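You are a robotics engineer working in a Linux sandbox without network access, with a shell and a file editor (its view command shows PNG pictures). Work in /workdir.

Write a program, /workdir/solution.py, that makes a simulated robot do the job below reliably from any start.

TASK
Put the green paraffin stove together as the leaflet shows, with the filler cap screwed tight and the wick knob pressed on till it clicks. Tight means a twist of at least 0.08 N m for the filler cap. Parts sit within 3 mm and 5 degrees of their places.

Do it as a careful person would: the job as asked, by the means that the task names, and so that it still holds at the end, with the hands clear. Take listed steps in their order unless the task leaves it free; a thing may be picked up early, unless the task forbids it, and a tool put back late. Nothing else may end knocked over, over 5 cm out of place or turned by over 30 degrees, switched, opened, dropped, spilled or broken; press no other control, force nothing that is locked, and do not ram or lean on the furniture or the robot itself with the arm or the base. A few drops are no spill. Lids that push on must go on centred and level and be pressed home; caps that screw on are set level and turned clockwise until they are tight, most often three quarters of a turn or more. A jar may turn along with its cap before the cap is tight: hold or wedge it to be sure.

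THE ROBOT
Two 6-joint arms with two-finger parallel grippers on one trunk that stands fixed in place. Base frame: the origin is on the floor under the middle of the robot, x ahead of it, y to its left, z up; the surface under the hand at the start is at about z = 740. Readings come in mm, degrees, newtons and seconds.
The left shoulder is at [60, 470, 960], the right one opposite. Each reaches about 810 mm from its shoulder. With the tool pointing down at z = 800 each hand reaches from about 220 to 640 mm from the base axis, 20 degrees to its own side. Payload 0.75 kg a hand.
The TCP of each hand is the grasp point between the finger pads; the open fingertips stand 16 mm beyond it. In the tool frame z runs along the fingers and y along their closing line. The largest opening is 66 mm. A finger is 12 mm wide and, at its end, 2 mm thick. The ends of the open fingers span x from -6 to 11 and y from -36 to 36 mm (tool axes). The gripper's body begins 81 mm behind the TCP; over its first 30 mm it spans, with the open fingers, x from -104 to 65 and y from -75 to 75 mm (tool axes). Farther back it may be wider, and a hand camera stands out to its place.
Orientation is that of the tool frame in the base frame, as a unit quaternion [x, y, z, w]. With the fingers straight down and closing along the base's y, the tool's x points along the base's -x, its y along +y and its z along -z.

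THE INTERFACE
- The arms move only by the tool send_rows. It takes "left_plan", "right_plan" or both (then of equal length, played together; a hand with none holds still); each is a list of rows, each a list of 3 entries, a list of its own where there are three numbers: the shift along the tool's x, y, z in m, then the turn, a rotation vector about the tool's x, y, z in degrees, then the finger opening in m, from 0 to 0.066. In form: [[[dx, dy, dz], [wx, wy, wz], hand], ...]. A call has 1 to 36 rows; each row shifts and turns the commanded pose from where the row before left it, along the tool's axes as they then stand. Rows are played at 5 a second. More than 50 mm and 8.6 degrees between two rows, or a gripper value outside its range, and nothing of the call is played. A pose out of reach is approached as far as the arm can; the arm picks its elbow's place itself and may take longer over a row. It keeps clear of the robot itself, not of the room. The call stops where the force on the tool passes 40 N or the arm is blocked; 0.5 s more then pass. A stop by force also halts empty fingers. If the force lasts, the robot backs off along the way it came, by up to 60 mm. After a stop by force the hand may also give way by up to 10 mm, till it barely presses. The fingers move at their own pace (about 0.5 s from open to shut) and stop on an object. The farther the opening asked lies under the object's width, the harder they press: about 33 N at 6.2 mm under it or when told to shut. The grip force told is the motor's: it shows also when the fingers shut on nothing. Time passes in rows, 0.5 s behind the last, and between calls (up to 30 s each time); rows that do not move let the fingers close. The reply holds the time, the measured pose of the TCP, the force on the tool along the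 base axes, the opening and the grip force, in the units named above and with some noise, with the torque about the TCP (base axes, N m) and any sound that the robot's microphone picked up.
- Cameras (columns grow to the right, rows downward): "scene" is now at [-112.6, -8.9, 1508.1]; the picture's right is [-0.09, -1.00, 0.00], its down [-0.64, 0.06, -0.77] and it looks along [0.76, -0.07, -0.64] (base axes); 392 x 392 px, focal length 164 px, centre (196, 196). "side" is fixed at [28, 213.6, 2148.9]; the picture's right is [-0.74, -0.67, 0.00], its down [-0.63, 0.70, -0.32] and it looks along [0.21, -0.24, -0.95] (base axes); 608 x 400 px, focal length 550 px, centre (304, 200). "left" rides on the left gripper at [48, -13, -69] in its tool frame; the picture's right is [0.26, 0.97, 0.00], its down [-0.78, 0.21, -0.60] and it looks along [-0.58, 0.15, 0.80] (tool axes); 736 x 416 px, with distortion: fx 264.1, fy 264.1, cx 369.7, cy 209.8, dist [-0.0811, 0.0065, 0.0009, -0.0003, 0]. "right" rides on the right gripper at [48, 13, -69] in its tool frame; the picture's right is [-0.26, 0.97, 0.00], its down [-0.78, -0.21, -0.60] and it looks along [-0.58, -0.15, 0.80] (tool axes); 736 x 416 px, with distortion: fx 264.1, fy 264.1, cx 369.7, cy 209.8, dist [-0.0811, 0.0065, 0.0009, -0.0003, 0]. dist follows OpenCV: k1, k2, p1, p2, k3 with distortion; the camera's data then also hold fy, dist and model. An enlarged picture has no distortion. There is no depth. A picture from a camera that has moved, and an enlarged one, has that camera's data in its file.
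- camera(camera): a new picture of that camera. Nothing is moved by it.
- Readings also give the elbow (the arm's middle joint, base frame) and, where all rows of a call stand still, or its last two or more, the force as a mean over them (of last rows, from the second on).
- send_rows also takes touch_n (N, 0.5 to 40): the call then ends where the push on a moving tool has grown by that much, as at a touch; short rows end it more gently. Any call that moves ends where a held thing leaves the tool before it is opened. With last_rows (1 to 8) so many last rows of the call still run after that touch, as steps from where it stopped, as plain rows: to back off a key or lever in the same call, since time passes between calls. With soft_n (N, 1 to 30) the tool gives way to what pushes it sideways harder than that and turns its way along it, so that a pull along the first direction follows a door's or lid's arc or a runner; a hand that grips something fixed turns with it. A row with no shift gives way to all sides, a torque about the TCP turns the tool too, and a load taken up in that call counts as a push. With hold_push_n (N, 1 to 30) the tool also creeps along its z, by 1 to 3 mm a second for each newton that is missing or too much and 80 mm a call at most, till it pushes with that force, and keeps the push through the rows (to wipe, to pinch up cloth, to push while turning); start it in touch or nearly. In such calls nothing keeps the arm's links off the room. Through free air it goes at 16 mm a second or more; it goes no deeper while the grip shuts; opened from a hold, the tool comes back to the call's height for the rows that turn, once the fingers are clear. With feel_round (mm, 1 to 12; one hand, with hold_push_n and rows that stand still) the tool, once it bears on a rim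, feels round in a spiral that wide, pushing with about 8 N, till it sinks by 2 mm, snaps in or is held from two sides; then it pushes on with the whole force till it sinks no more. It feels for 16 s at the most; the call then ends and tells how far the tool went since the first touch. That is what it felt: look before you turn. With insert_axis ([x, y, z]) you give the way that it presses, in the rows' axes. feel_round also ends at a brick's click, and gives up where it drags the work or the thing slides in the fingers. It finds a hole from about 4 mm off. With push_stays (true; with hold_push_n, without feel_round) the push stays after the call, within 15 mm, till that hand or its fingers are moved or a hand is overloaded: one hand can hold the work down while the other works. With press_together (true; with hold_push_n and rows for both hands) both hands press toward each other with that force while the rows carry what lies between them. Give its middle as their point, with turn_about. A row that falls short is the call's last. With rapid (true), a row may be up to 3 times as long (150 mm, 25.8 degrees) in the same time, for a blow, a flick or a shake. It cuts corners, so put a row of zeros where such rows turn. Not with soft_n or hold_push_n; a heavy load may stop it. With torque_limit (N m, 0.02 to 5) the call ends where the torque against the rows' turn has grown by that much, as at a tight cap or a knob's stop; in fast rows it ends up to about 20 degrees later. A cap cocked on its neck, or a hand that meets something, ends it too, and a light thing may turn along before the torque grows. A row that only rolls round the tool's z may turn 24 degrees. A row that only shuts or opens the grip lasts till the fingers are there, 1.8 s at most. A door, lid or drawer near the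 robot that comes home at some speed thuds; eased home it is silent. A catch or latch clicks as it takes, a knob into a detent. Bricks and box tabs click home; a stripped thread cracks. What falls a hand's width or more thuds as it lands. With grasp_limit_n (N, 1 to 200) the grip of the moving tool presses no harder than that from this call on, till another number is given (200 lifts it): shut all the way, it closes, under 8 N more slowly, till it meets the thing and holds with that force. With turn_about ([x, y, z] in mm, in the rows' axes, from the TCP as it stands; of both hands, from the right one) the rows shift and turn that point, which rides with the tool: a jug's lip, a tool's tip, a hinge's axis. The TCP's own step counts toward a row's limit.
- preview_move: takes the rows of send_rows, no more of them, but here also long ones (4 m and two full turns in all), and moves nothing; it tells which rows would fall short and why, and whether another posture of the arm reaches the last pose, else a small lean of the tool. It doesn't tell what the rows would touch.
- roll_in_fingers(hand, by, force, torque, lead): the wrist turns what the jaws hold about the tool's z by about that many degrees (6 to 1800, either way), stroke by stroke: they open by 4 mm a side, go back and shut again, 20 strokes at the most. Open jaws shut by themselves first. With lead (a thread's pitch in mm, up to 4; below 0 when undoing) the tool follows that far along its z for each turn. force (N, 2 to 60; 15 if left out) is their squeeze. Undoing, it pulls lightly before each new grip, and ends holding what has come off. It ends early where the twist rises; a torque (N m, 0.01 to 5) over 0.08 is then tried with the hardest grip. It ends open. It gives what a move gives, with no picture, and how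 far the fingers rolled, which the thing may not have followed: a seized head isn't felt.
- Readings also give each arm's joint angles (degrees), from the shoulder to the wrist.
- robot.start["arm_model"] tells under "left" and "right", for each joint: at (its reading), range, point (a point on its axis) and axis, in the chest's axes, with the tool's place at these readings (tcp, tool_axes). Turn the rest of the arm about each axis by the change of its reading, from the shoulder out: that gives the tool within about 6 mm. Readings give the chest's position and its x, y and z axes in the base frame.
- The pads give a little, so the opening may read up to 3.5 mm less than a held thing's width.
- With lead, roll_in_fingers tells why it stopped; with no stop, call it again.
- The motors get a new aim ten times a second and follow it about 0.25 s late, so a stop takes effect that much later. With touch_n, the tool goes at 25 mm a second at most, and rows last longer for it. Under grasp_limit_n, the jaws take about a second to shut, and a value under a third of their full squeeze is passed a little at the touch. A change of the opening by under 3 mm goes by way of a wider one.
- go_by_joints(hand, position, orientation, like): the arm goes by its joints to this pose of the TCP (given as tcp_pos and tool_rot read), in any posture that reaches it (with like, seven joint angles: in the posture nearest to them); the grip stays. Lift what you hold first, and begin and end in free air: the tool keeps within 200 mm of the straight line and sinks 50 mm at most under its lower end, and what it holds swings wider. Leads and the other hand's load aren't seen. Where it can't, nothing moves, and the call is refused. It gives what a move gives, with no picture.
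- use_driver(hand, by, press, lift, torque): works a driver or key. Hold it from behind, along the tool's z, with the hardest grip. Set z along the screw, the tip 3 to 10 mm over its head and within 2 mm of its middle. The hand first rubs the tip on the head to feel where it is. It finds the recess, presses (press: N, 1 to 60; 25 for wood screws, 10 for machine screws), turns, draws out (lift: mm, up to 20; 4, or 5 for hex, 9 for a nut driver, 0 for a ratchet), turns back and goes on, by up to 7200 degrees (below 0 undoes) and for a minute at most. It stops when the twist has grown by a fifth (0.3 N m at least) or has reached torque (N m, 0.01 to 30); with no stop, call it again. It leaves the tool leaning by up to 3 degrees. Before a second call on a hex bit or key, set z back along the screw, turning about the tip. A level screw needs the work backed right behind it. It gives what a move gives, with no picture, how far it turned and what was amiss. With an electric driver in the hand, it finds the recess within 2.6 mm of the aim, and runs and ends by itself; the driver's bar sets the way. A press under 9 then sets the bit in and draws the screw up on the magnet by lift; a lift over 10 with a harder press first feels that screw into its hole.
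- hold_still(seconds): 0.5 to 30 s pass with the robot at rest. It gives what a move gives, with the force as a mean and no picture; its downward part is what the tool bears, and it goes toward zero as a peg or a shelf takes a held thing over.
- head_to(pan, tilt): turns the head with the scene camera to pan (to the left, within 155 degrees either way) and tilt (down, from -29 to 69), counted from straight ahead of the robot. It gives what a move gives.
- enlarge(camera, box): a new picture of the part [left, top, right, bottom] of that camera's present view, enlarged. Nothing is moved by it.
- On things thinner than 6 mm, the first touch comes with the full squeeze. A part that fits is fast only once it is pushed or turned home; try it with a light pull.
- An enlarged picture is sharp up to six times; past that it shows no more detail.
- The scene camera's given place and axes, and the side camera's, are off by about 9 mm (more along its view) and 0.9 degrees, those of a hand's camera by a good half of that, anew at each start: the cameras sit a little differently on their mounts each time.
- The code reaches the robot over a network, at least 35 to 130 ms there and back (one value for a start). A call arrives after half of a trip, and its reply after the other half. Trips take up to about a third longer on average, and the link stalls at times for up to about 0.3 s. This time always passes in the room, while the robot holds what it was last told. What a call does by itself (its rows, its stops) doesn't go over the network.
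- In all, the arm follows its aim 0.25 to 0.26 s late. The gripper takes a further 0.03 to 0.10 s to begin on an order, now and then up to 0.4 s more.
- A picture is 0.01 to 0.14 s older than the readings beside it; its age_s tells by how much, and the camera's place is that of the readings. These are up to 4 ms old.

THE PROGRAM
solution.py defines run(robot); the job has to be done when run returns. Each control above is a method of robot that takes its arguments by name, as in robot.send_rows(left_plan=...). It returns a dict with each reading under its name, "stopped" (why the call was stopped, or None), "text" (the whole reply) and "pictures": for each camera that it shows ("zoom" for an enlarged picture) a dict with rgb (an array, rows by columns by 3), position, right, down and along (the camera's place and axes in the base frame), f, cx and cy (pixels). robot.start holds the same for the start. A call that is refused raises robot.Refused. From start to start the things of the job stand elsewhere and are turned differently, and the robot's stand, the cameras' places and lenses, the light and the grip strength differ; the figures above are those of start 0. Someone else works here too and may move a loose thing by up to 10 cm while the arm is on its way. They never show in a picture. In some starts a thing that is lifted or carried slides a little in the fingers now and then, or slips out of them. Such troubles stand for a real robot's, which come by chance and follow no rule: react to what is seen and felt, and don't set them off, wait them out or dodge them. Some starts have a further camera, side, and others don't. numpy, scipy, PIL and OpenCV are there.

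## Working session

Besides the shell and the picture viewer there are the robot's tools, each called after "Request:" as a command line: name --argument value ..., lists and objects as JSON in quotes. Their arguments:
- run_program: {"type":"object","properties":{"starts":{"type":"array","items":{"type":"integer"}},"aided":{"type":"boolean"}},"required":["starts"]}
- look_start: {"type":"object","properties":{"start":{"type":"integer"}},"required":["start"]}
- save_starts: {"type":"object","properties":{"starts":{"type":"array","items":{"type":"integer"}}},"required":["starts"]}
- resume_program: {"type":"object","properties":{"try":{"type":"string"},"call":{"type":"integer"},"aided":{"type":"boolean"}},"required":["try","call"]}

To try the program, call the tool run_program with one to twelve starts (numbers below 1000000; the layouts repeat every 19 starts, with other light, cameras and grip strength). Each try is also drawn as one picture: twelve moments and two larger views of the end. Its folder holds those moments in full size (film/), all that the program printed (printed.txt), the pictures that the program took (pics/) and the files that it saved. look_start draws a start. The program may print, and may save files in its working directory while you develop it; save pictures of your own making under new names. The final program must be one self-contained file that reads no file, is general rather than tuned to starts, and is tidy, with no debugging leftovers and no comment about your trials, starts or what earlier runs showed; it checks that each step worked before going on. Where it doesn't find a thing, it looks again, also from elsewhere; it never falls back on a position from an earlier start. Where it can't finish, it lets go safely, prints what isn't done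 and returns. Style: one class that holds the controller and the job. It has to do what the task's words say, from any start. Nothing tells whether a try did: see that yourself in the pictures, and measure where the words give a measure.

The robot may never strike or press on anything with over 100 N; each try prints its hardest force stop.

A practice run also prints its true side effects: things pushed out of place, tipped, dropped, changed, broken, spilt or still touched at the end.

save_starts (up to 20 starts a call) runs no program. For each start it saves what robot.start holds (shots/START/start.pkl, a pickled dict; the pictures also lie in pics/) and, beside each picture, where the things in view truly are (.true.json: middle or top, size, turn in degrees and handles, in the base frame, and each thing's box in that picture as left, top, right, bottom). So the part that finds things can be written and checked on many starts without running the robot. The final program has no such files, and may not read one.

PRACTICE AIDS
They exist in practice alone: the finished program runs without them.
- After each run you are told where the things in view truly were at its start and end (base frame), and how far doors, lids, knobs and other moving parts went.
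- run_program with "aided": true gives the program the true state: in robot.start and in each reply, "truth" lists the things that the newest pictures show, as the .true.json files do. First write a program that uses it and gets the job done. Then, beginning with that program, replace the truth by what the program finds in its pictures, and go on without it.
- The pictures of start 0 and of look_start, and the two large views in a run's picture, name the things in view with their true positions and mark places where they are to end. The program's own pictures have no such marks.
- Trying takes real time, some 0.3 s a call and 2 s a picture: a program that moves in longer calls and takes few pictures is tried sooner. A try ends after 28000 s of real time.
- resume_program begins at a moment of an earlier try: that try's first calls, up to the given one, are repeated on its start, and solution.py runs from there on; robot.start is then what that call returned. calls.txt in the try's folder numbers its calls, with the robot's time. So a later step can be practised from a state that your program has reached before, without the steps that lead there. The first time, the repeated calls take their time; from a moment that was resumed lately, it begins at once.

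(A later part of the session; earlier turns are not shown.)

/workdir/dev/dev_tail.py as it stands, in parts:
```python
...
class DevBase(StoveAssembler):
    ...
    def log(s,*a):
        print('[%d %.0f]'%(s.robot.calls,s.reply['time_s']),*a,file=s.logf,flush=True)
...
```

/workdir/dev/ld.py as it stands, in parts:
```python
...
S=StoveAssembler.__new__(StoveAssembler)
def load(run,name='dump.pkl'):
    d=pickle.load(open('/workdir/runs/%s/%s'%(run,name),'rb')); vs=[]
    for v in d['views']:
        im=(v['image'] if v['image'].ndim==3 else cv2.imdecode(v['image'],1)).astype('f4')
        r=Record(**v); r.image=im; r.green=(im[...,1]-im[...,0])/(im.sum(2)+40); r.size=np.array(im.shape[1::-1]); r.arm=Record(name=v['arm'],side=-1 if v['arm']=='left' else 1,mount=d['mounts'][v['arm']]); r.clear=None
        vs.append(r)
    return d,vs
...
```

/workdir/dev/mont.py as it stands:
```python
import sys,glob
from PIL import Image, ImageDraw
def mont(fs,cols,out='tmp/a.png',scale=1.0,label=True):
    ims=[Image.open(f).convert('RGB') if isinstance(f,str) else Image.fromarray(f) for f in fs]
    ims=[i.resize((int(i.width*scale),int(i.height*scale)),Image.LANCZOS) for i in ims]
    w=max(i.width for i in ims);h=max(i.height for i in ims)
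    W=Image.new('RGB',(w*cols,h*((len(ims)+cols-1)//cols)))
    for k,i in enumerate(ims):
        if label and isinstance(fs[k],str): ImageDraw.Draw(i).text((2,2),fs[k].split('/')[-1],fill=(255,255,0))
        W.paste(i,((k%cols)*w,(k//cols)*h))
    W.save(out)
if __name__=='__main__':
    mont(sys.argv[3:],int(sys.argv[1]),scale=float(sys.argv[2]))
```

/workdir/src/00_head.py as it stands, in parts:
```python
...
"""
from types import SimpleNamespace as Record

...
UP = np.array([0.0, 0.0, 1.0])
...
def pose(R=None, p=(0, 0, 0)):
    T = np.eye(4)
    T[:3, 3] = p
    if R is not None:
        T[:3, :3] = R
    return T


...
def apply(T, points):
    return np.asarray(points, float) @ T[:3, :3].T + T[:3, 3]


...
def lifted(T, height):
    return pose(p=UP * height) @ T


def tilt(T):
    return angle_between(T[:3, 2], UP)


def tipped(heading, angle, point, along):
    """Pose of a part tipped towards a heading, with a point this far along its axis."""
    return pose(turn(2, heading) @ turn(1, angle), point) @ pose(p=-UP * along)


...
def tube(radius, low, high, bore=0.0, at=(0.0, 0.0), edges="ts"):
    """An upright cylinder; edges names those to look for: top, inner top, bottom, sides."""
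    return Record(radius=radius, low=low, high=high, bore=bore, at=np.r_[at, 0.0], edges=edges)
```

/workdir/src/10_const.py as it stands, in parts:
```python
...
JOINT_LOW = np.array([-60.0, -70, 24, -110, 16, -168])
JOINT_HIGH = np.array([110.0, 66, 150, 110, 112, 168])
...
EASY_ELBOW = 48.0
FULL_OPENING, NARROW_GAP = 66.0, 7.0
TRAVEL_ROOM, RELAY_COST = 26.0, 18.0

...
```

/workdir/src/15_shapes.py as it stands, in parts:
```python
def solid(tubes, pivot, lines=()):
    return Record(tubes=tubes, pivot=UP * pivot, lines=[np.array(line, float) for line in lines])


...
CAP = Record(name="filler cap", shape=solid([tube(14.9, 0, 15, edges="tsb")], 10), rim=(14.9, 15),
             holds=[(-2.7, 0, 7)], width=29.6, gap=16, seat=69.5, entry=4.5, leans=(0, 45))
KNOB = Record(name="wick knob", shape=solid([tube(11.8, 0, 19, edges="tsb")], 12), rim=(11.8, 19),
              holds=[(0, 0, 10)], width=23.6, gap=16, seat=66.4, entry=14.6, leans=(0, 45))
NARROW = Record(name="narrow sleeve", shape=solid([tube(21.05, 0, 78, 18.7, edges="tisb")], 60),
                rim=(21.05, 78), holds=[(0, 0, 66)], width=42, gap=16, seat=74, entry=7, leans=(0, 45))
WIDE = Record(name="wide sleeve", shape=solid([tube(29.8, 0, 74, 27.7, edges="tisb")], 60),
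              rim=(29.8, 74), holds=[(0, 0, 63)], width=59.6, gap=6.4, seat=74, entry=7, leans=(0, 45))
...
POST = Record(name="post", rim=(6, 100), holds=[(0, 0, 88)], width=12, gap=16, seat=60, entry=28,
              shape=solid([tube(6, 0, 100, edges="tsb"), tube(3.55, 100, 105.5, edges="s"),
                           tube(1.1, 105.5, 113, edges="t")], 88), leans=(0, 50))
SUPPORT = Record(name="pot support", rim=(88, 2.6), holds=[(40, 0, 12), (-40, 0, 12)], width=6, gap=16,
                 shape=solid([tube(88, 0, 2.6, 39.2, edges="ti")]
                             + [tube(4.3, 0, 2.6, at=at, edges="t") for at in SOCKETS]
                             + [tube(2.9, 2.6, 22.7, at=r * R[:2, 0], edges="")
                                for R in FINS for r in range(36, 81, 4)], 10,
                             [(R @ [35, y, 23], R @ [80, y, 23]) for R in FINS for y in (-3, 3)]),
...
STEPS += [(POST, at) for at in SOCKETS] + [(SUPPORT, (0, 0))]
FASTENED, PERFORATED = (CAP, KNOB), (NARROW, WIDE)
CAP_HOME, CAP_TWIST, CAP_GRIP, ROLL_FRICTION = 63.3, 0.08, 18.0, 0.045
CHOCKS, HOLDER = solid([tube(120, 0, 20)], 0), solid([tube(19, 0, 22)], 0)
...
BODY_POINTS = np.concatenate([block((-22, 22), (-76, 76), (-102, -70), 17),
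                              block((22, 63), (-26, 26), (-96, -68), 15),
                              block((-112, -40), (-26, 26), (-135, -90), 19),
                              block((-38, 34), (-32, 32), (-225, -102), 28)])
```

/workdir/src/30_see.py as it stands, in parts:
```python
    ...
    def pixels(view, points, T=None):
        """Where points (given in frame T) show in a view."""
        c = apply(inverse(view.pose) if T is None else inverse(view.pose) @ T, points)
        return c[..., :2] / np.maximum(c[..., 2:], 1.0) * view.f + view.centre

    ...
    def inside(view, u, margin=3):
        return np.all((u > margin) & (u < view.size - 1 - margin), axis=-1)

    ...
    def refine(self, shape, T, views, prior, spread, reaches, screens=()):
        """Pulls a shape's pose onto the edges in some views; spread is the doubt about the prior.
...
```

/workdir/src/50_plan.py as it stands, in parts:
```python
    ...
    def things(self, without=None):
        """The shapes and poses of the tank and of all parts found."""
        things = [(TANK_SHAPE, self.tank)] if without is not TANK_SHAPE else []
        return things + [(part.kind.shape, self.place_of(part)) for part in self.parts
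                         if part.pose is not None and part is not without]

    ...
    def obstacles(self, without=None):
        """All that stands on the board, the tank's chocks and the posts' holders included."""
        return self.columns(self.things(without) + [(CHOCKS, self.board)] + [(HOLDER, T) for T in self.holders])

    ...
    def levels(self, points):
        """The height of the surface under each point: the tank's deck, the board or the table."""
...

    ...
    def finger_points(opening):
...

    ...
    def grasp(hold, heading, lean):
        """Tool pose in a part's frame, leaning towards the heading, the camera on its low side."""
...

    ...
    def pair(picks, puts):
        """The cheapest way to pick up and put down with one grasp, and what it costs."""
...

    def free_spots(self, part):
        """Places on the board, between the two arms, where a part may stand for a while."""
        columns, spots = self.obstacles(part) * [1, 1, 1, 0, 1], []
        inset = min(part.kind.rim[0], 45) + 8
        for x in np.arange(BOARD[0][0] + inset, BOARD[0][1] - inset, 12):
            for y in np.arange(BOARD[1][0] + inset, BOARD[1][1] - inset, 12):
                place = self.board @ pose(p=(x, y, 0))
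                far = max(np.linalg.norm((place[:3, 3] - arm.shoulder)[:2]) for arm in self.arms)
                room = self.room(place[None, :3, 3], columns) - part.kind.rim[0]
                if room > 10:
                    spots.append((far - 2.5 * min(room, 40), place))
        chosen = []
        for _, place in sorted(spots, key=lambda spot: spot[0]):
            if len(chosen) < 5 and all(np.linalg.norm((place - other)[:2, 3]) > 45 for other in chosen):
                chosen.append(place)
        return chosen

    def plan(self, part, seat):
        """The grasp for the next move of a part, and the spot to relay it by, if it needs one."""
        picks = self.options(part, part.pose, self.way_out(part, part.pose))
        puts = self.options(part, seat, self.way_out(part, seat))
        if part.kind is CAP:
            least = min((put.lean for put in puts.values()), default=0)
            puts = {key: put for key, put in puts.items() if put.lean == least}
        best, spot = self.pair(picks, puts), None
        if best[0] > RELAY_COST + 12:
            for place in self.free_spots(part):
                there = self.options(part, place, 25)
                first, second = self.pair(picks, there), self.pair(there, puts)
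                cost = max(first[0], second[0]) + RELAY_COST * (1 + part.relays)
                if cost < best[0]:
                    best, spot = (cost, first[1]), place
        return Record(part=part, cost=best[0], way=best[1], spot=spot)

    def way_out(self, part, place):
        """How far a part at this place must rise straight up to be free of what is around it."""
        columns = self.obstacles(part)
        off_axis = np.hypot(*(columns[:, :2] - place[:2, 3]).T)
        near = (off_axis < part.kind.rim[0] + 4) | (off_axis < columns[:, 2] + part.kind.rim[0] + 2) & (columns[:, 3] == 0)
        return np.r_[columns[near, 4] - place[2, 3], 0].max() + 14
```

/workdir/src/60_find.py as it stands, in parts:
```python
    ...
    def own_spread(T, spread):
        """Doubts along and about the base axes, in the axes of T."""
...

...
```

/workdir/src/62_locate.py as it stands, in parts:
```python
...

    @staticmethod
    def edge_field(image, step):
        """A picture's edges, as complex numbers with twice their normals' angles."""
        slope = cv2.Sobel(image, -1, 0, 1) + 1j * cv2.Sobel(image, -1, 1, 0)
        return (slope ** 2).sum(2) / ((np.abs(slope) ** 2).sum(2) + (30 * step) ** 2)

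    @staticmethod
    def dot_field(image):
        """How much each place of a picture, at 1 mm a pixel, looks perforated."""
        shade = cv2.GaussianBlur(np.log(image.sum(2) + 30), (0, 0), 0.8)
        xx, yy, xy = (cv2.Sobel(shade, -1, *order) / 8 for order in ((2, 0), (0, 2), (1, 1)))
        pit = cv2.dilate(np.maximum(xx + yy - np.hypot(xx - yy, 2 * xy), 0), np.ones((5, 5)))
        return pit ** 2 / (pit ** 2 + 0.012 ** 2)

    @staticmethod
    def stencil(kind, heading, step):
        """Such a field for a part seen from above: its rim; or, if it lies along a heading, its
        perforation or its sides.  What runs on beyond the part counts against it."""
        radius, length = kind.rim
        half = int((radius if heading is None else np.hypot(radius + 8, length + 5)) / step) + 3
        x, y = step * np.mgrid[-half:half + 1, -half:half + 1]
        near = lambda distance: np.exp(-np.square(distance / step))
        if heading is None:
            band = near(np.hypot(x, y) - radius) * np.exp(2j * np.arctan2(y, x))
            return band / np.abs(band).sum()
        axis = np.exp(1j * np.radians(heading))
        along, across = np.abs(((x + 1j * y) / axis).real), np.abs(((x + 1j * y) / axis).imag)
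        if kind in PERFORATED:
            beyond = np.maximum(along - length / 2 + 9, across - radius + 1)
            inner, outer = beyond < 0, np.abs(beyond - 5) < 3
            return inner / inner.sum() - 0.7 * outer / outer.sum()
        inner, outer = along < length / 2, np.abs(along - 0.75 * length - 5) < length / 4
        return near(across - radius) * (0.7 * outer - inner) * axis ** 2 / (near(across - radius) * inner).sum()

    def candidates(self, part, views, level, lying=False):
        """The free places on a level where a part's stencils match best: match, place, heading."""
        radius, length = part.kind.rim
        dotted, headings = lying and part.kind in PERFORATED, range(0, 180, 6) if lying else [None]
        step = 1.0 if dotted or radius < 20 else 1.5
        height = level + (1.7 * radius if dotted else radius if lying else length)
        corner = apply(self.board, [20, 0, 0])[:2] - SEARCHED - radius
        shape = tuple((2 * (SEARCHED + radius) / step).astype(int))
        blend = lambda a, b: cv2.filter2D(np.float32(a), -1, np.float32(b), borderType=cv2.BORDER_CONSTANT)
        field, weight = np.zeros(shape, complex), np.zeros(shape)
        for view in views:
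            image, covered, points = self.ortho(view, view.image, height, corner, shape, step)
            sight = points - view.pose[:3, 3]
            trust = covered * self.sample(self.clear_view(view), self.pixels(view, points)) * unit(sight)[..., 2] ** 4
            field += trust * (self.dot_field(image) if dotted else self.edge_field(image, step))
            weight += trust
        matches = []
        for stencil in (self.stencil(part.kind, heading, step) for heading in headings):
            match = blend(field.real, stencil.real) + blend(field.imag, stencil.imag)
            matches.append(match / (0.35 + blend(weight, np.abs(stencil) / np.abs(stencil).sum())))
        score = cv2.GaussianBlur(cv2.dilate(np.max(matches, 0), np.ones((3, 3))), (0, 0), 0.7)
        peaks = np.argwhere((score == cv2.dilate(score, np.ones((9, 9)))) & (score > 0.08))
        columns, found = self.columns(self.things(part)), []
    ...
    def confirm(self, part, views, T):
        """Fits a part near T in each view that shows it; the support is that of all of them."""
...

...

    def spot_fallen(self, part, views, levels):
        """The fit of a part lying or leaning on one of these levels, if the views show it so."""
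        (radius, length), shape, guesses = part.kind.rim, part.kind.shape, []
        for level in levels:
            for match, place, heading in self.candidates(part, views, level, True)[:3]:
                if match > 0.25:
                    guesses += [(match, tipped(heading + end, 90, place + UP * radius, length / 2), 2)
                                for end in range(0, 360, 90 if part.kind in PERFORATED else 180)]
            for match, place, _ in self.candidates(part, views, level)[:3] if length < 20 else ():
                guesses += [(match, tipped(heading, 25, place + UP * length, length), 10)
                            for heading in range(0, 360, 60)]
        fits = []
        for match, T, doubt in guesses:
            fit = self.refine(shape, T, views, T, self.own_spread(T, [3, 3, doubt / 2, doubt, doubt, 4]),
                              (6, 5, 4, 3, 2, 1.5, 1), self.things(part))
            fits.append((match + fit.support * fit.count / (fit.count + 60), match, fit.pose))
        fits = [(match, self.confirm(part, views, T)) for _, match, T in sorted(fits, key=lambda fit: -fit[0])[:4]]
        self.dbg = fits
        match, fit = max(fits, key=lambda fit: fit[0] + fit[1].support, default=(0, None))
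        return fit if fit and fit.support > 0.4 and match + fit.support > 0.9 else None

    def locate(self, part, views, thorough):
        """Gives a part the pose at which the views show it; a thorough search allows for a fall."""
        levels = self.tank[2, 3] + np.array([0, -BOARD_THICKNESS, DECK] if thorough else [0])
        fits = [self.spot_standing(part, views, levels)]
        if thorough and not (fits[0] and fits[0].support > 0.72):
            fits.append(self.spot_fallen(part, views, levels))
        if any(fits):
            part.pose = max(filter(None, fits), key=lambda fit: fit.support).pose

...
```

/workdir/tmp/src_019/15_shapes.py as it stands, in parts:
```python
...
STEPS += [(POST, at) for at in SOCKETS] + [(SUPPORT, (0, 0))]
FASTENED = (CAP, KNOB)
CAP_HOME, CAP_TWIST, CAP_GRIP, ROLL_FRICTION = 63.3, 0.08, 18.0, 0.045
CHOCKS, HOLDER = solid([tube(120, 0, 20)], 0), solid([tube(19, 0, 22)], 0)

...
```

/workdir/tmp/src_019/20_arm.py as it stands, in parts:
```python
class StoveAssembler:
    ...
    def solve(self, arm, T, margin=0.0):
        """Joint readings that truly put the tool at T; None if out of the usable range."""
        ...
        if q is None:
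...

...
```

```bash
cd /workdir; cat > tmp/v1.py <<'E'
exec(open('dev/ld.py').read())
ims=[]
for run in ('020_start12','020_start3','020_start9'):
    d,vs=load(run); tr=d['truth']; off=d['tank'][:3,3]-[*next(t for t in tr['start'] if t['name']=='stove tank')['centre'][:2],752]
    for t in tr['end']:
        if t['tilt']>10 and 'post' in t['name']:
            c=np.array(t['centre'])+off; r=[]; print(t)
            for v in vs:
                if v.tag:
                    u=S.pixels(v,c[None])[0]
                    if S.inside(v,u,30): r.append((np.linalg.norm(c-v.pose[:3,3])/v.f,v,u))
            for _,v,u in (sorted(r,key=lambda x:x[0])*2)[:4]:
                h=75*v.f/np.linalg.norm(c-v.pose[:3,3]); M=np.array([[h/170,0,u[0]-h],[0,h/170,u[1]-h]])
                ims.append(np.clip(cv2.warpAffine(v.image,M,(340,340),flags=cv2.WARP_INVERSE_MAP|cv2.INTER_LINEAR),0,255).astype('u1'))
mont(ims,4)
E
python3 tmp/v1.py
```

```text
{'name': 'stove post', 'centre': [548.0, -297.0, 758.0], 'size': [12.0, 12.0, 113.0], 'yaw': -66.0, 'tilt': 90, 'foot_top_z': [750.0, 766.0]}
{'name': 'stove post', 'centre': [519.0, -68.0, 758.0], 'size': [12.0, 12.0, 113.0], 'yaw': -49.0, 'tilt': 90, 'foot_top_z': [750.0, 766.0]}
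{'name': 'stove post', 'centre': [588.0, 140.0, 758.0], 'size': [12.0, 12.0, 113.0], 'yaw': 89.0, 'tilt': 90, 'foot_top_z': [750.0, 766.0]}
```

View /workdir/tmp/a.png

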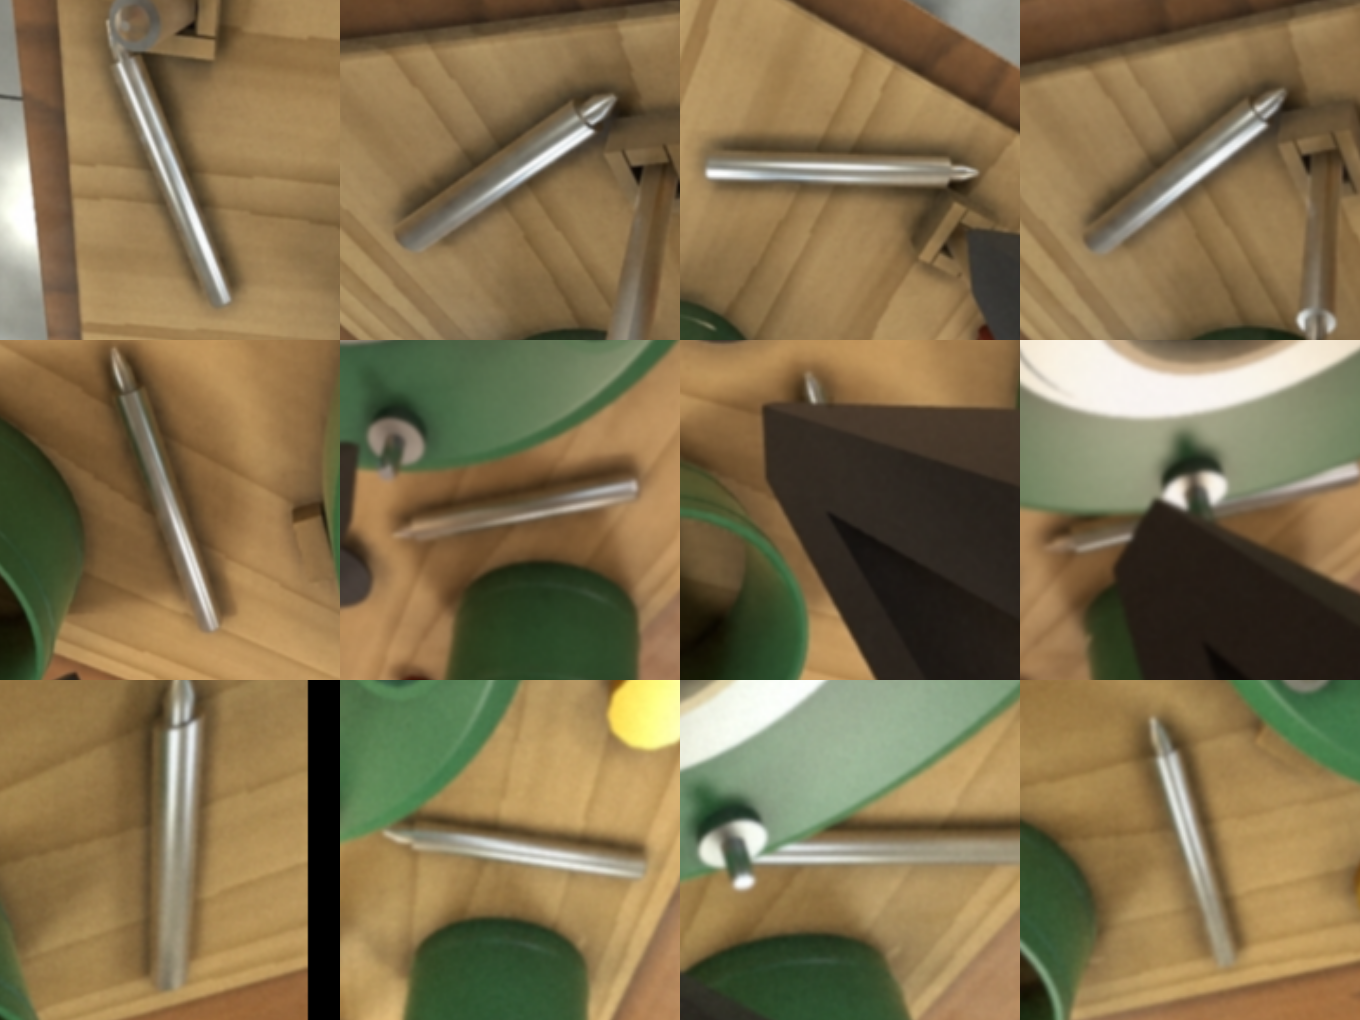

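```bash
cd /workdir; python3 - <<'E'
s=open('src/62_locate.py').read()
a=s.index('    @staticmethod\n    def edge_field'); b=s.index('        corner = apply(self.board, [20')
s=s[:a]+'''    @staticmethod
    def field(image, feature, step):
        """How strongly a picture shows, at each place, a perforation, a streak of bare steel or an
        edge; edges are complex numbers with twice their normals' angles."""
        if feature == "dots":
            shade = cv2.GaussianBlur(np.log(image.sum(2) + 30), (0, 0), 0.8)
            xx, yy, xy = (cv2.Sobel(shade, -1, *order) / 8 for order in ((2, 0), (0, 2), (1, 1)))
            pit = cv2.dilate(np.maximum(xx + yy - np.hypot(xx - yy, 2 * xy), 0), np.ones((5, 5)))
            return pit ** 2 / (pit ** 2 + 0.012 ** 2)
        if feature == "steel":
            pallor = np.log((image[..., 2] + 20) / (image[..., 0] + 20))
            streak = cv2.morphologyEx(pallor, cv2.MORPH_TOPHAT, np.ones((13, 13)))
            return streak ** 2 / (streak ** 2 + 0.15 ** 2)
        slope = cv2.Sobel(image, -1, 0, 1) + 1j * cv2.Sobel(image, -1, 1, 0)
        return (slope ** 2).sum(2) / ((np.abs(slope) ** 2).sum(2) + (30 * step) ** 2)

    @staticmethod
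    def stencil(kind, heading, step):
        """The field of a part seen from above, standing or else lying along a heading; what
        lies around a lying part counts against it."""
        radius, length = kind.rim
        half = int((radius if heading is None else np.hypot(radius + 8, length + 5)) / step) + 3
        x, y = step * np.mgrid[-half:half + 1, -half:half + 1]
        near = lambda distance: np.exp(-np.square(distance / step))
        if heading is None:
            band = near(np.hypot(x, y) - radius) * np.exp(2j * np.arctan2(y, x))
            return band / np.abs(band).sum()
        axis = np.exp(1j * np.radians(heading))
        along, across = np.abs(((x + 1j * y) / axis).real), np.abs(((x + 1j * y) / axis).imag)
        if kind.name in MARKINGS:
            beyond = np.maximum(along - MARKINGS[kind.name][1] / 2, across - radius + 1)
            inner, outer = beyond < 0, np.abs(beyond - 5) < 3
            return inner / inner.sum() - 0.7 * outer / outer.sum()
        inner, outer = along < length / 2, np.abs(along - 0.75 * length - 5) < length / 4
        return near(across - radius) * (0.7 * outer - inner) * axis ** 2 / (near(across - radius) * inner).sum()

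    def candidates(self, part, views, level, lying=False):
        """The free places on a level where a part's stencils match best: match, place, heading."""
        radius, length = part.kind.rim
        feature = MARKINGS[part.kind.name][0] if lying and part.kind.name in MARKINGS else "edges"
        headings = range(0, 180, 5) if lying else [None]
        step = 1.0 if lying or radius < 20 else 1.5
        height = level + (length if not lying else radius if feature == "edges" else 1.7 * radius)
'''+s[b:]
s=s.replace("field += trust * (self.dot_field(image) if dotted else self.edge_field(image, step))","field += trust * self.field(image, feature, step)")
a=s.index('    def spot_fallen'); b=s.index('    def locate(self')
s=s[:a]+'''    def spot_fallen(self, part, views, levels):
        """The fit of a part lying or leaning on one of these levels, if the views show it so."""
        (radius, length), guesses = part.kind.rim, []
        middle = max(t.high for t in part.kind.shape.tubes) / 2
        for level in levels:
            for match, place, heading in self.candidates(part, views, level, True)[:3]:
                guesses += [(match, tipped(heading + end, 90, place + UP * radius, middle + shift), 2)
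                            for end in range(0, 360, 90 if part.kind is WIDE else 180)
                            for shift in ((-7, 0) if part.kind is POST else (0,)) if match > 0.25]
            for match, place, _ in self.candidates(part, views, level)[:3] if length < 20 else ():
                guesses += [(match, tipped(heading, 25, place + UP * length, length), 10)
                            for heading in range(0, 360, 60)]
        fits = []
        for match, T, doubt in guesses:
            fit = self.refine(part.kind.shape, T, views, T, self.own_spread(T, [4, 4, doubt / 2, doubt, doubt, 4]),
                              (6, 5, 4, 3, 2, 1.5, 1), self.things(part))
            fits.append((match / 2 + fit.support * fit.count / (fit.count + 60), match, fit.pose))
        fits = [(match, self.confirm(part, views, T)) for _, match, T in sorted(fits, key=lambda fit: -fit[0])[:4]]
        self.dbg = fits
        fits = [(match / 2 + fit.support, fit) for match, fit in fits if fit.support > 0.35]
        score, fit = max(fits, key=lambda fit: fit[0], default=(0, None))
        return fit if score > 0.65 else None

'''+s[b:]
open('src/62_locate.py','w').write(s)
s=open('src/15_shapes.py').read()
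s=s.replace("FASTENED, PERFORATED = (CAP, KNOB), (NARROW, WIDE)\n","FASTENED = (CAP, KNOB)\nMARKINGS = {NARROW.name: (\"dots\", 60), WIDE.name: (\"dots\", 56), POST.name: (\"steel\", 107)}\n")
open('src/15_shapes.py','w').write(s)
E
export OMP_NUM_THREADS=1; (python3 dev/chk_fall.py 18 020_start9 019_start37 > tmp/o1.txt 2>&1 &  python3 dev/chk_fall.py 18 020_start0 020_start3 020_start12 > tmp/o2.txt 2>&1; wait); cat tmp/o1.txt tmp/o2.txt
```

```text
start9 wide sleeve 35s FOUND e2 t89 0.58+0.68 e2 t89/90 h-161 | 0.58+0.66 e2 t90/90 h20 | 0.58+0.16 e5 t90/90 h-68 | 0.58+0.15 e5 t90/90 h109
start9 narrow sleeve 35s FOUND e3 t90 0.54+0.68 e3 t90/90 h1 | 0.54+0.66 e3 t90/90 h-180
start9 wick knob 81s FOUND e2 t88 0.75+0.74 e2 t88/88 h-163 | 0.75+0.74 e1 t92/88 h18 | 0.69+0.29 e124 t91/88 h88 | 0.69+0.29 e125 t89/88 h-92
start9 post 41s FOUND e5 t89 0.60+0.47 e5 t89/90 h179 | 0.60+0.42 e5 t88/90 h2 | 0.60+0.38 e8 t88/90 h2 | 0.60+0.32 e10 t90/90 h180
start37 filler cap 90s missed 0.37+0.42 e2 t26/32 h-33 | 0.37+0.43 e2 t27/32 h-39 | 0.37+0.43 e5 t29/32 h-90 | 0.37+0.39 e6 t7/32 h-61
start0 wide sleeve 41s FOUND e1 t90 0.56+0.85 e1 t90/90 h136 | 0.56+0.80 e1 t90/90 h-44 | 0.56+0.15 e2 t91/90 h-134 | 0.56+0.15 e2 t89/90 h46
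start0 narrow sleeve 40s FOUND e1 t90 0.49+0.72 e1 t90/90 h-47 | 0.49+0.75 e1 t90/90 h133 | 0.44+0.41 e12 t90/90 h133 | 0.44+0.35 e10 t89/90 h-47
start3 narrow sleeve 35s FOUND e2 t90 0.50+0.70 e2 t90/90 h-99 | 0.50+0.69 e1 t89/90 h81 | 0.48+0.42 e7 t90/90 h-99 | 0.48+0.47 e3 t87/90 h83
start3 post 42s FOUND e4 t89 0.56+0.45 e4 t89/90 h-140 | 0.56+0.41 e2 t87/90 h41 | 0.56+0.44 e4 t89/90 h-140 | 0.56+0.40 e13 t88/90 h42
start12 post 44s FOUND e3 t89 0.65+0.58 e3 t89/90 h-155 | 0.65+0.58 e3 t89/90 h-155 | 0.65+0.50 e16 t90/90 h26 | 0.65+0.43 e7 t90/90 h25
```

```bash
cd /workdir; python3 - <<'E'
s=open('src/62_locate.py').read()
s=s.replace("tipped(heading, 25, place + UP * length, length), 10)","tipped(heading, 25, place + UP * (length + 5), length), 10)")
s=s.replace("[4, 4, doubt / 2, doubt, doubt, 4]","[4, 4, doubt / 2.5, doubt, doubt, 4]")
open('src/62_locate.py','w').write(s)
E
export OMP_NUM_THREADS=1; (python3 dev/chk_fall.py 18 019_start37 > tmp/o1.txt 2>&1 &  python3 dev/chk_fall.py 9 019_start37 > tmp/o2.txt 2>&1; wait); cat tmp/o1.txt tmp/o2.txt; cat > tmp/v1.py <<'E'
exec(open('dev/ld.py').read())
ims=[]
for run in ('019_start37',):
    d,vs=load(run); tr=d['truth']; off=d['tank'][:3,3]-[*next(t for t in tr if t['name']=='stove tank')['centre'][:2],752]
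    for t in tr:
        if t['tilt']>10:
            c=np.array(t['centre'])+off; r=[]; print(t,off)
            for v in [v for v in vs if v.tag][:18]:
                    u=S.pixels(v,c[None])[0]
                    if S.inside(v,u,10): r.append((np.linalg.norm(c-v.pose[:3,3])/v.f,v,u))
            for _,v,u in (sorted(r,key=lambda x:x[0]))[:4]:
                h=40*v.f/np.linalg.norm(c-v.pose[:3,3]); M=np.array([[h/150,0,u[0]-h],[0,h/150,u[1]-h]])
                ims.append(np.clip(cv2.warpAffine(v.image,M,(300,300),flags=cv2.WARP_INVERSE_MAP|cv2.INTER_LINEAR),0,255).astype('u1'))
mont(ims,4)
E
python3 tmp/v1.py
```

```text
start37 filler cap 91s FOUND e1 t32 0.37+0.75 e1 t32/32 h179 | 0.37+0.42 e2 t26/32 h-32 | 0.37+0.43 e1 t26/32 h-37 | 0.37+0.43 e5 t28/32 h-89
start37 filler cap 48s FOUND e1 t32 0.42+0.78 e1 t32/32 h179 | 0.42+0.69 e2 t28/32 h-180 | 0.42+0.50 e2 t26/32 h-34 | 0.64+0.40 e262 t89/32 h-89
{'name': 'filler cap', 'centre': [314.0, -83.0, 754.0], 'size': [30.0, 30.0, 15.0], 'yaw': 152.0, 'tilt': 32, 'foot_top_z': [737.0, 771.0]} [ 3.5  -0.55  1.1 ]
```

View /workdir/tmp/a.png

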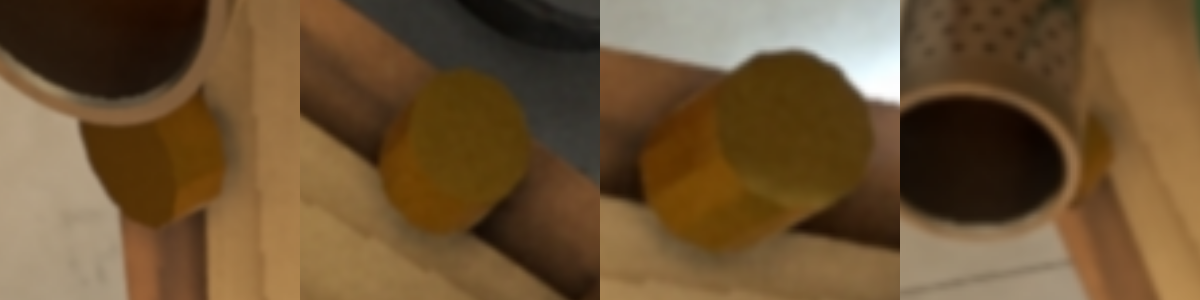

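```bash
cd /workdir; cat > tmp/v1.py <<'E'
exec(open('dev/ld.py').read())
ims=[]
for run in ('020_start9',):
    d,vs=load(run); tr=d['truth']; off=d['tank'][:3,3]-[*next(t for t in tr['start'] if t['name']=='stove tank')['centre'][:2],752]
    for t in tr['end']:
        if t['tilt']>10 and 'knob' in t['name']:
            c=np.array(t['centre'])+off; r=[]; print(t,off)
            for v in [v for v in vs if v.tag][:18]:
                    u=S.pixels(v,c[None])[0]
                    if S.inside(v,u,10): r.append((np.linalg.norm(c-v.pose[:3,3])/v.f,v,u))
            for _,v,u in (sorted(r,key=lambda x:x[0]))[:6]:
                h=25*v.f/np.linalg.norm(c-v.pose[:3,3]); M=np.array([[h/110,0,u[0]-h],[0,h/110,u[1]-h]]); print(v.pose[:3,3]-c)
                ims.append(np.clip(cv2.warpAffine(v.image,M,(220,220),flags=cv2.WARP_INVERSE_MAP|cv2.INTER_LINEAR),0,255).astype('u1'))
mont(ims,6)
E
python3 tmp/v1.py
```

```text
{'name': 'wick knob', 'centre': [380.0, 79.0, 764.0], 'size': [24.0, 24.0, 19.0], 'yaw': 115.0, 'tilt': 88, 'foot_top_z': [748.0, 779.0]} [ 2.9   7.21 -0.94]
[-55.87 -41.18 269.47]
[ 53.89 274.3  222.88]
[-30.65  94.   283.06]
[  73.61 -231.62  250.56]
[ 123.   -255.51  223.44]
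[187.16 279.54 220.83]
```

View /workdir/tmp/a.png

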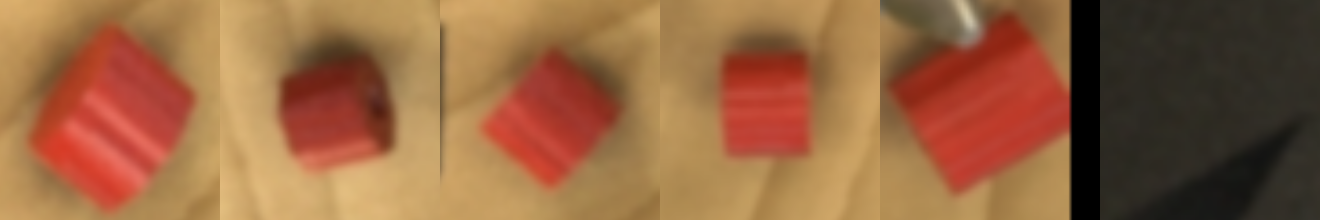

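```bash
cd /workdir; python3 - <<'E'
s=open('src/15_shapes.py').read()
s=s.replace('''KNOB = Record(name="wick knob", shape=solid([tube(11.8, 0, 19, edges="tsb")], 12), rim=(11.8, 19),
              holds=[(0, 0, 10)], width=23.6, gap=16, seat=66.4, entry=14.6, leans=(0, 45))''','''KNOB = Record(name="wick knob", rim=(11.8, 19), holds=[(0, 0, 10)], width=23.6, gap=16,
              shape=solid([tube(11.8, 0, 19, edges="tsb"), tube(3.3, 0, 14, edges="b")], 12),
              seat=66.4, entry=14.6, leans=(0, 45))''')
open('src/15_shapes.py','w').write(s)

s=open('src/50_plan.py').read()
a=s.index('    @staticmethod\n    def headings'); b=s.index('    @staticmethod\n    def pair')
s=s[:a]+'''    @staticmethod
    def headings(kind, hold, place, step):
        """The ways, in its own frame, that a hand may lean towards a part at this place."""
        if kind is SUPPORT:
            return np.array([60, 180, 300]) + (0 if hold[0] > 0 else 180)
        downhill = np.degrees(np.arctan2(-place[2, 1], -place[2, 0])) * (tilt(place) > 10)
        return downhill + np.arange(0, 360, 180 if tilt(place) > LYING else step)

    def strain(self, arm, kind, T, rise, columns, leeway=0.0):
        """How awkward a tool pose is to work at, and to leave straight upward; inf if impossible."""
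        lean, slope = 180 - tilt(T), abs(T[2, 1])
        postures = [self.solve(arm, T, -leeway) if lean < 75 and slope < 0.3 else None]
        if postures[0] is None:
            return np.inf
        postures.append(self.solve(arm, lifted(T, rise), -2 - leeway))
        if postures[1] is None:
            return np.inf
        body = apply(T, BODY_POINTS)
        fingers = apply(T, self.finger_points(kind.width + min(kind.gap, NARROW_GAP)))
        room = leeway + min(self.room(fingers, columns), self.room(body, columns) - 4,
                            body[:, 2].min() - self.tank[2, 3] - 4)
        if room < 2 or (self.levels(fingers) - fingers[:, 2]).max() > 1.5 + leeway:
            return np.inf
        q = np.array(postures)
        slack = np.minimum(q - JOINT_LOW, JOINT_HIGH - q).min()
        stretch = max(EASY_ELBOW - q[:, 2].min(), 0)
        return (60 / min(room, 20) + 1.2 * max(8 - slack, 0) + stretch / 2.5 + (stretch / 9) ** 2
                + abs(q[0, 3]) / 12 + abs(q[0, 5]) / 60 + lean / 10 + (lean / 30) ** 4 + 40 * slope)

    def options(self, part, place, rise, leeway=0.0):
        """For each arm, hold and lean, the best heading to handle the part at this place.  A part
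        that has fallen over is taken at leans that allow the hand to stand it up."""
        kind, columns, found = part.kind, self.obstacles(part), {}
        leans = range(-90, 91, 5) if tilt(part.pose) > LYING else range(0, kind.lean + 1, 5)
        for arm, hold, lean in product(self.arms, kind.holds, leans):
            cost, heading = min((self.strain(arm, kind, place @ self.grasp(hold, h, lean), rise, columns, leeway), h)
                                for h in self.headings(kind, hold, place, 4 if leeway else 12))
            if cost < np.inf:
                found[arm.name, hold, lean] = Record(arm=arm, hold=hold, lean=lean, heading=heading, cost=cost)
        return found

'''+s[b:]
a=s.index('    def plan('); b=s.index('    def way_out')
s=s[:a]+'''    def plan(self, part, seat):
        """The grasp for the next move of a part, and the spot to relay it by, if it needs one."""
        for leeway in (0.0, 1.5, 3.0):
            picks = self.options(part, part.pose, self.way_out(part, part.pose), leeway)
            puts = self.options(part, seat, self.way_out(part, seat))
            if part.kind is CAP:
                least = min((abs(put.lean) for put in puts.values()), default=0)
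                puts = {key: put for key, put in puts.items() if put.lean == least}
            best, spot = self.pair(picks, puts), None
            for place in self.relay_places(part) if picks and best[0] > RELAY_COST + 12 else ():
                there = self.options(part, place, 25)
                first, second = self.pair(picks, there), self.pair(there, puts)
                cost = max(first[0], second[0]) + RELAY_COST * (1 + part.relays)
                if cost < best[0]:
                    best, spot = (cost, first[1]), place
            if best[1] is not None:
                break
        return Record(part=part, cost=best[0], way=best[1], spot=spot)

    def relay_places(self, part):
        """Poses on the board to leave a part in: standing, or lying another way if it lies now."""
        (radius, length), places = part.kind.rim, []
        if part.kind is not POST or tilt(part.pose) < LYING:
            places += self.free_spots(part, radius)
        if tilt(part.pose) > LYING:
            places += [tipped(heading, 90, spot[:3, 3] + UP * radius, length / 2)
                       for spot in self.free_spots(part, np.hypot(radius, length / 2))[:3]
                       for heading in range(0, 360, 30)]
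        return places

'''+s[b:]
s=s.replace('''    def free_spots(self, part):
        """Places on the board, between the two arms, where a part may stand for a while."""''','''    def free_spots(self, part, radius):
        """Places on the board, between the two arms, with so much room for a part."""''')
s=s.replace("inset = min(part.kind.rim[0], 45) + 8","inset = min(radius, 45) + 8").replace("room = self.room(place[None, :3, 3], columns) - part.kind.rim[0]","room = self.room(place[None, :3, 3], columns) - radius")
open('src/50_plan.py','w').write(s)

import re
s=open('src/15_shapes.py').read()
s=s.replace("leans=(0, 45)","lean=45").replace("leans=(0, 50)","lean=50")
open('src/15_shapes.py','w').write(s)
s=open('src/10_const.py').read()
s=s.replace("TRAVEL_ROOM, RELAY_COST = 26.0, 18.0","TRAVEL_ROOM, RELAY_COST, LYING = 26.0, 18.0, 55.0")
open('src/10_const.py','w').write(s)
s=open('src/00_head.py').read()
s=s.replace("from types import SimpleNamespace as Record","from itertools import product\nfrom types import SimpleNamespace as Record")
open('src/00_head.py','w').write(s)
E
grep -n "free_spots\|leans" src/*.py dev/mock.py dev/dev_tail.py; sed -n 1,400p runs/019_start35/log.txt | grep -v "step miss" | sed -n '/PICK narrow/,$p' | head -30 | cut -c1-200; grep -v "step miss" runs/019_start21/log.txt | sed -n '/PICK pot/,$p' | head -30 | cut -c1-200
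```

```text
src/50_plan.py:156:        that has fallen over is taken at leans that allow the hand to stand it up."""
src/50_plan.py:158:        leans = range(-90, 91, 5) if tilt(part.pose) > LYING else range(0, kind.lean + 1, 5)
src/50_plan.py:159:        for arm, hold, lean in product(self.arms, kind.holds, leans):
src/50_plan.py:173:    def free_spots(self, part, radius):
src/50_plan.py:213:            places += self.free_spots(part, radius)
src/50_plan.py:216:                       for spot in self.free_spots(part, np.hypot(radius, length / 2))[:3]
src/80_job.py:122:            self.set_down(arm, self.free_spots(part)[0])
dev/mock.py:20:            if p.pose is None: p.pose=s.free_spots(p)[-1]; s.notes.append('invented '+p.kind.name)
[255 427] PICK narrow sleeve left (0, 0, 66) 0 312 at [331.45 205.65 751.27]
[258 436] fit NARROW pic 258 sup 0.86/158 d [-0.4  0.4  0.1  0.1  0.  -0. ] tilt 0.1
[265 444] fit NARROW pic 265 sup 0.87/158 d [ 0.1 -0.1 -0.4  0.1  0.   0. ] tilt 0.1
[270 448] held NARROW pic 270 sup 0.92/155 d [-0.2  0.2  0.4 -0.3 -0.6 -0. ] tilt 0.8
[270 448] picked width 40.9 24.3 grip [ 2.39  0.51 80.45]
[270 448] MARK held2 real 720
[271] SAID send_rows ['heard: thud, thud', 'stopped in row 12 (left hand): the held thing left the tool; the commanded pose is now the measured one']
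[272 452] TROUBLE the left arm was stopped: stopped in row 12 (left hand): the held thing left the tool; the commanded pose is now the measured one
[282 464] LOCATE narrow sleeve None
[284 470] LOCATE narrow sleeve [476.17 122.49 832.42]
[284 470] PICK narrow sleeve left (0, 0, 66) 0 324 at [476.17 122.49 832.42]
[286 477] fit NARROW pic 286 sup 0.22/158 d [-0.2  0.2  0.2 -0.1  0.  -0. ] tilt 0.1
[286 477] TROUBLE the narrow sleeve is no longer where it was seen
[295 487] LOCATE narrow sleeve None
[297 491] LOCATE narrow sleeve None
[316 524] LOCATE narrow sleeve None
[335 569] LOCATE narrow sleeve None
[353 611] LOCATE narrow sleeve None
[353 611] TROUBLE not to be found: narrow sleeve
[362 632] LOCATE narrow sleeve None
[364 636] LOCATE narrow sleeve None
[383 668] LOCATE narrow sleeve None
[402 714] LOCATE narrow sleeve None
[420 756] LOCATE narrow sleeve None
[420 756] TROUBLE not to be found: narrow sleeve
[429 778] LOCATE narrow sleeve None
[431 783] LOCATE narrow sleeve None
[450 815] LOCATE narrow sleeve None
[469 860] LOCATE narrow sleeve None
[487 903] LOCATE narrow sleeve None
[701 935] PICK pot support left (-40, 0, 12) 0 360 at [414.68 413.76 751.62]
[704 944] fit SUPPORT pic 704 sup 0.71/312 d [-0.   0.   0.2 -0.1  0.2 -0. ] tilt 0.1
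[711 951] fit SUPPORT pic 711 sup 0.75/193 d [ 0.1  0.   0.5  0.2  0.  -0.1] tilt 0.1
[717 956] held SUPPORT pic 717 sup 0.74/178 d [-0.1 -0.2  0.2  0.6 -0.1  0.4] tilt 0.5
[717 956] picked width 5.4 33.0 grip [-36.61  -0.06  25.62]
[717 956] MARK held9 real 1892
[718] SAID send_rows ['stopped in row 11 (left hand): the held thing left the tool; the commanded pose is now the measured one']
[719 962] TROUBLE the left arm was stopped: stopped in row 11 (left hand): the held thing left the tool; the commanded pose is now the measured one
[729 973] LOCATE pot support [388.12 398.95 751.57]
[729 973] PICK pot support left (-40, 0, 12) 0 360 at [388.12 398.95 751.57]
[731 976] fit SUPPORT pic 731 sup 0.72/313 d [ 0.3  0.2  0.4 -0.   0.2  0. ] tilt 0.2
[738 983] fit SUPPORT pic 738 sup 0.72/196 d [-0.  -0.4  0.4  0.1 -0.  -0.2] tilt 0.1
[744 988] held SUPPORT pic 744 sup 0.72/175 d [ 0.7  0.3  0.3 -0.2 -0.3  0.3] tilt 0.4
[744 988] picked width 5.4 32.9 grip [-37.56   0.07  26.38]
[744 988] MARK held9x real 1964
[746 995] held SUPPORT pic 746 sup 0.69/176 d [ 0.   0.1 -0.2  0.3 -0.   0.1] tilt 1.2
[747 995] fit TANK pic 747 sup 0.94/19 d [ 0.  -0.7 -0.  -0.  -0.   0. ] tilt 0.0
[753 1001] ENTER True [-0.28  0.09 10.99] tilt 0.3
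[756 1004] SINK from [-0.28  0.09 10.99] to [ 1.2  -0.72  0.64] F [4.4, -4.4, 11.0]
[757 1004] held SUPPORT pic 757 sup 0.59/141 d [-0.   0.  -0.2  0.2  0.1 -0. ] tilt 0.5
[757 1004] HOME True clicked False [ 1.17 -0.66  0.45]
[765 1014] fit SUPPORT pic 765 sup 0.59/291 d [-0.8 -0.  -0.8  0.1 -0.2  0.4] tilt 0.7
[766 1014] fit TANK pic 766 sup 0.71/35 d [ 0.1 -0.5 -0.1 -0.  -0.   0. ] tilt 0.0
[766 1014] INSPECT pot support [ 0.44 -0.6  -0.39] tilt 0.7
[766 1014] MOUNTED 9 True
```

```bash
cd /workdir; grep -v "step miss" runs/019_start29/log.txt | grep -E "PICK|TROUBLE|LOCATE|MOUNTED" | cut -c1-130 | head -40; ls runs/019_start29/film; python3 dev/mont.py 4 0.5 runs/019_start29/film/*0[2-9]*.png 2>&1 | tail -1
```

```text
[75 167] LOCATE pot support [592.07 339.44 751.87]
[75 167] LOCATE heat shield [ 654.15 -284.    752.09]
[75 167] LOCATE wide sleeve [433.34 325.05 751.48]
[75 167] LOCATE flame spreader [ 441.22 -228.29  751.69]
[75 167] LOCATE narrow sleeve [408.12 201.01 751.54]
[75 167] LOCATE filler cap [ 631.   -136.97  751.73]
[75 167] LOCATE wick knob [376.38   3.23 751.79]
[75 167] LOCATE post [ 536.3  -294.57  751.77]
[75 167] LOCATE post [ 426.28 -294.4   751.77]
[75 167] LOCATE post [ 481.32 -294.17  751.79]
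[75 167] PICK filler cap right (-2.7, 0, 7) 35 24 at [ 631.   -136.97  751.73]
[110 226] PICK filler cap left (-2.7, 0, 7) 0 48 at [396.95 129.99 752.33]
[226 377] MOUNTED 0 True
[226 377] PICK wick knob right (0, 0, 10) 25 24 at [376.38   3.23 751.79]
[277 434] MOUNTED 1 True
[277 434] PICK narrow sleeve left (0, 0, 66) 25 348 at [408.12 201.01 751.54]
[322 483] MOUNTED 2 True
[322 483] PICK wide sleeve left (0, 0, 63) 30 120 at [433.34 325.05 751.48]
[366 537] MOUNTED 3 True
[366 537] PICK flame spreader right (0, 0, 18) 35 252 at [ 441.22 -228.29  751.69]
[415 596] MOUNTED 4 True
[415 596] PICK heat shield right (0, -47.2, 69) 35 12 at [ 654.15 -284.    752.09]
[417 602] TROUBLE the heat shield is no longer where it was seen
[425 614] LOCATE heat shield [ 626.72 -247.05  752.34]
[425 614] PICK heat shield right (0, -47.2, 69) 40 36 at [ 626.72 -247.05  752.34]
[486 681] MOUNTED 5 True
[486 681] PICK post right (0, 0, 88) 45 264 at [ 426.28 -294.4   751.77]
[538 746] MOUNTED 6 True
[538 746] PICK post right (0, 0, 88) 15 24 at [ 481.32 -294.17  751.79]
[577 796] PICK post left (0, 0, 88) 10 276 at [386.62  48.06 752.38]
[632 856] MOUNTED 7 True
[632 856] PICK post right (0, 0, 88) 20 24 at [ 536.3  -294.57  751.77]
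[679 909] MOUNTED 8 True
[679 909] PICK pot support left (-40, 0, 12) 30 360 at [592.07 339.44 751.87]
[730 970] MOUNTED 9 True
00_0s.png
01_41s.png
02_68s.png
03_114s.png
04_183s.png
05_232s.png
06_322s.png
07_402s.png
08_550s.png
09_769s.png
10_853s.png
11_975s.png
```

```bash
cd /workdir; python3 dev/mont.py 3 0.6 runs/019_start29/film/0[3-8]_*.png; python3 -c "
from PIL import Image; print(Image.open('/workdir/tmp/a.png').size)"
```

```text
(1152, 480)
```

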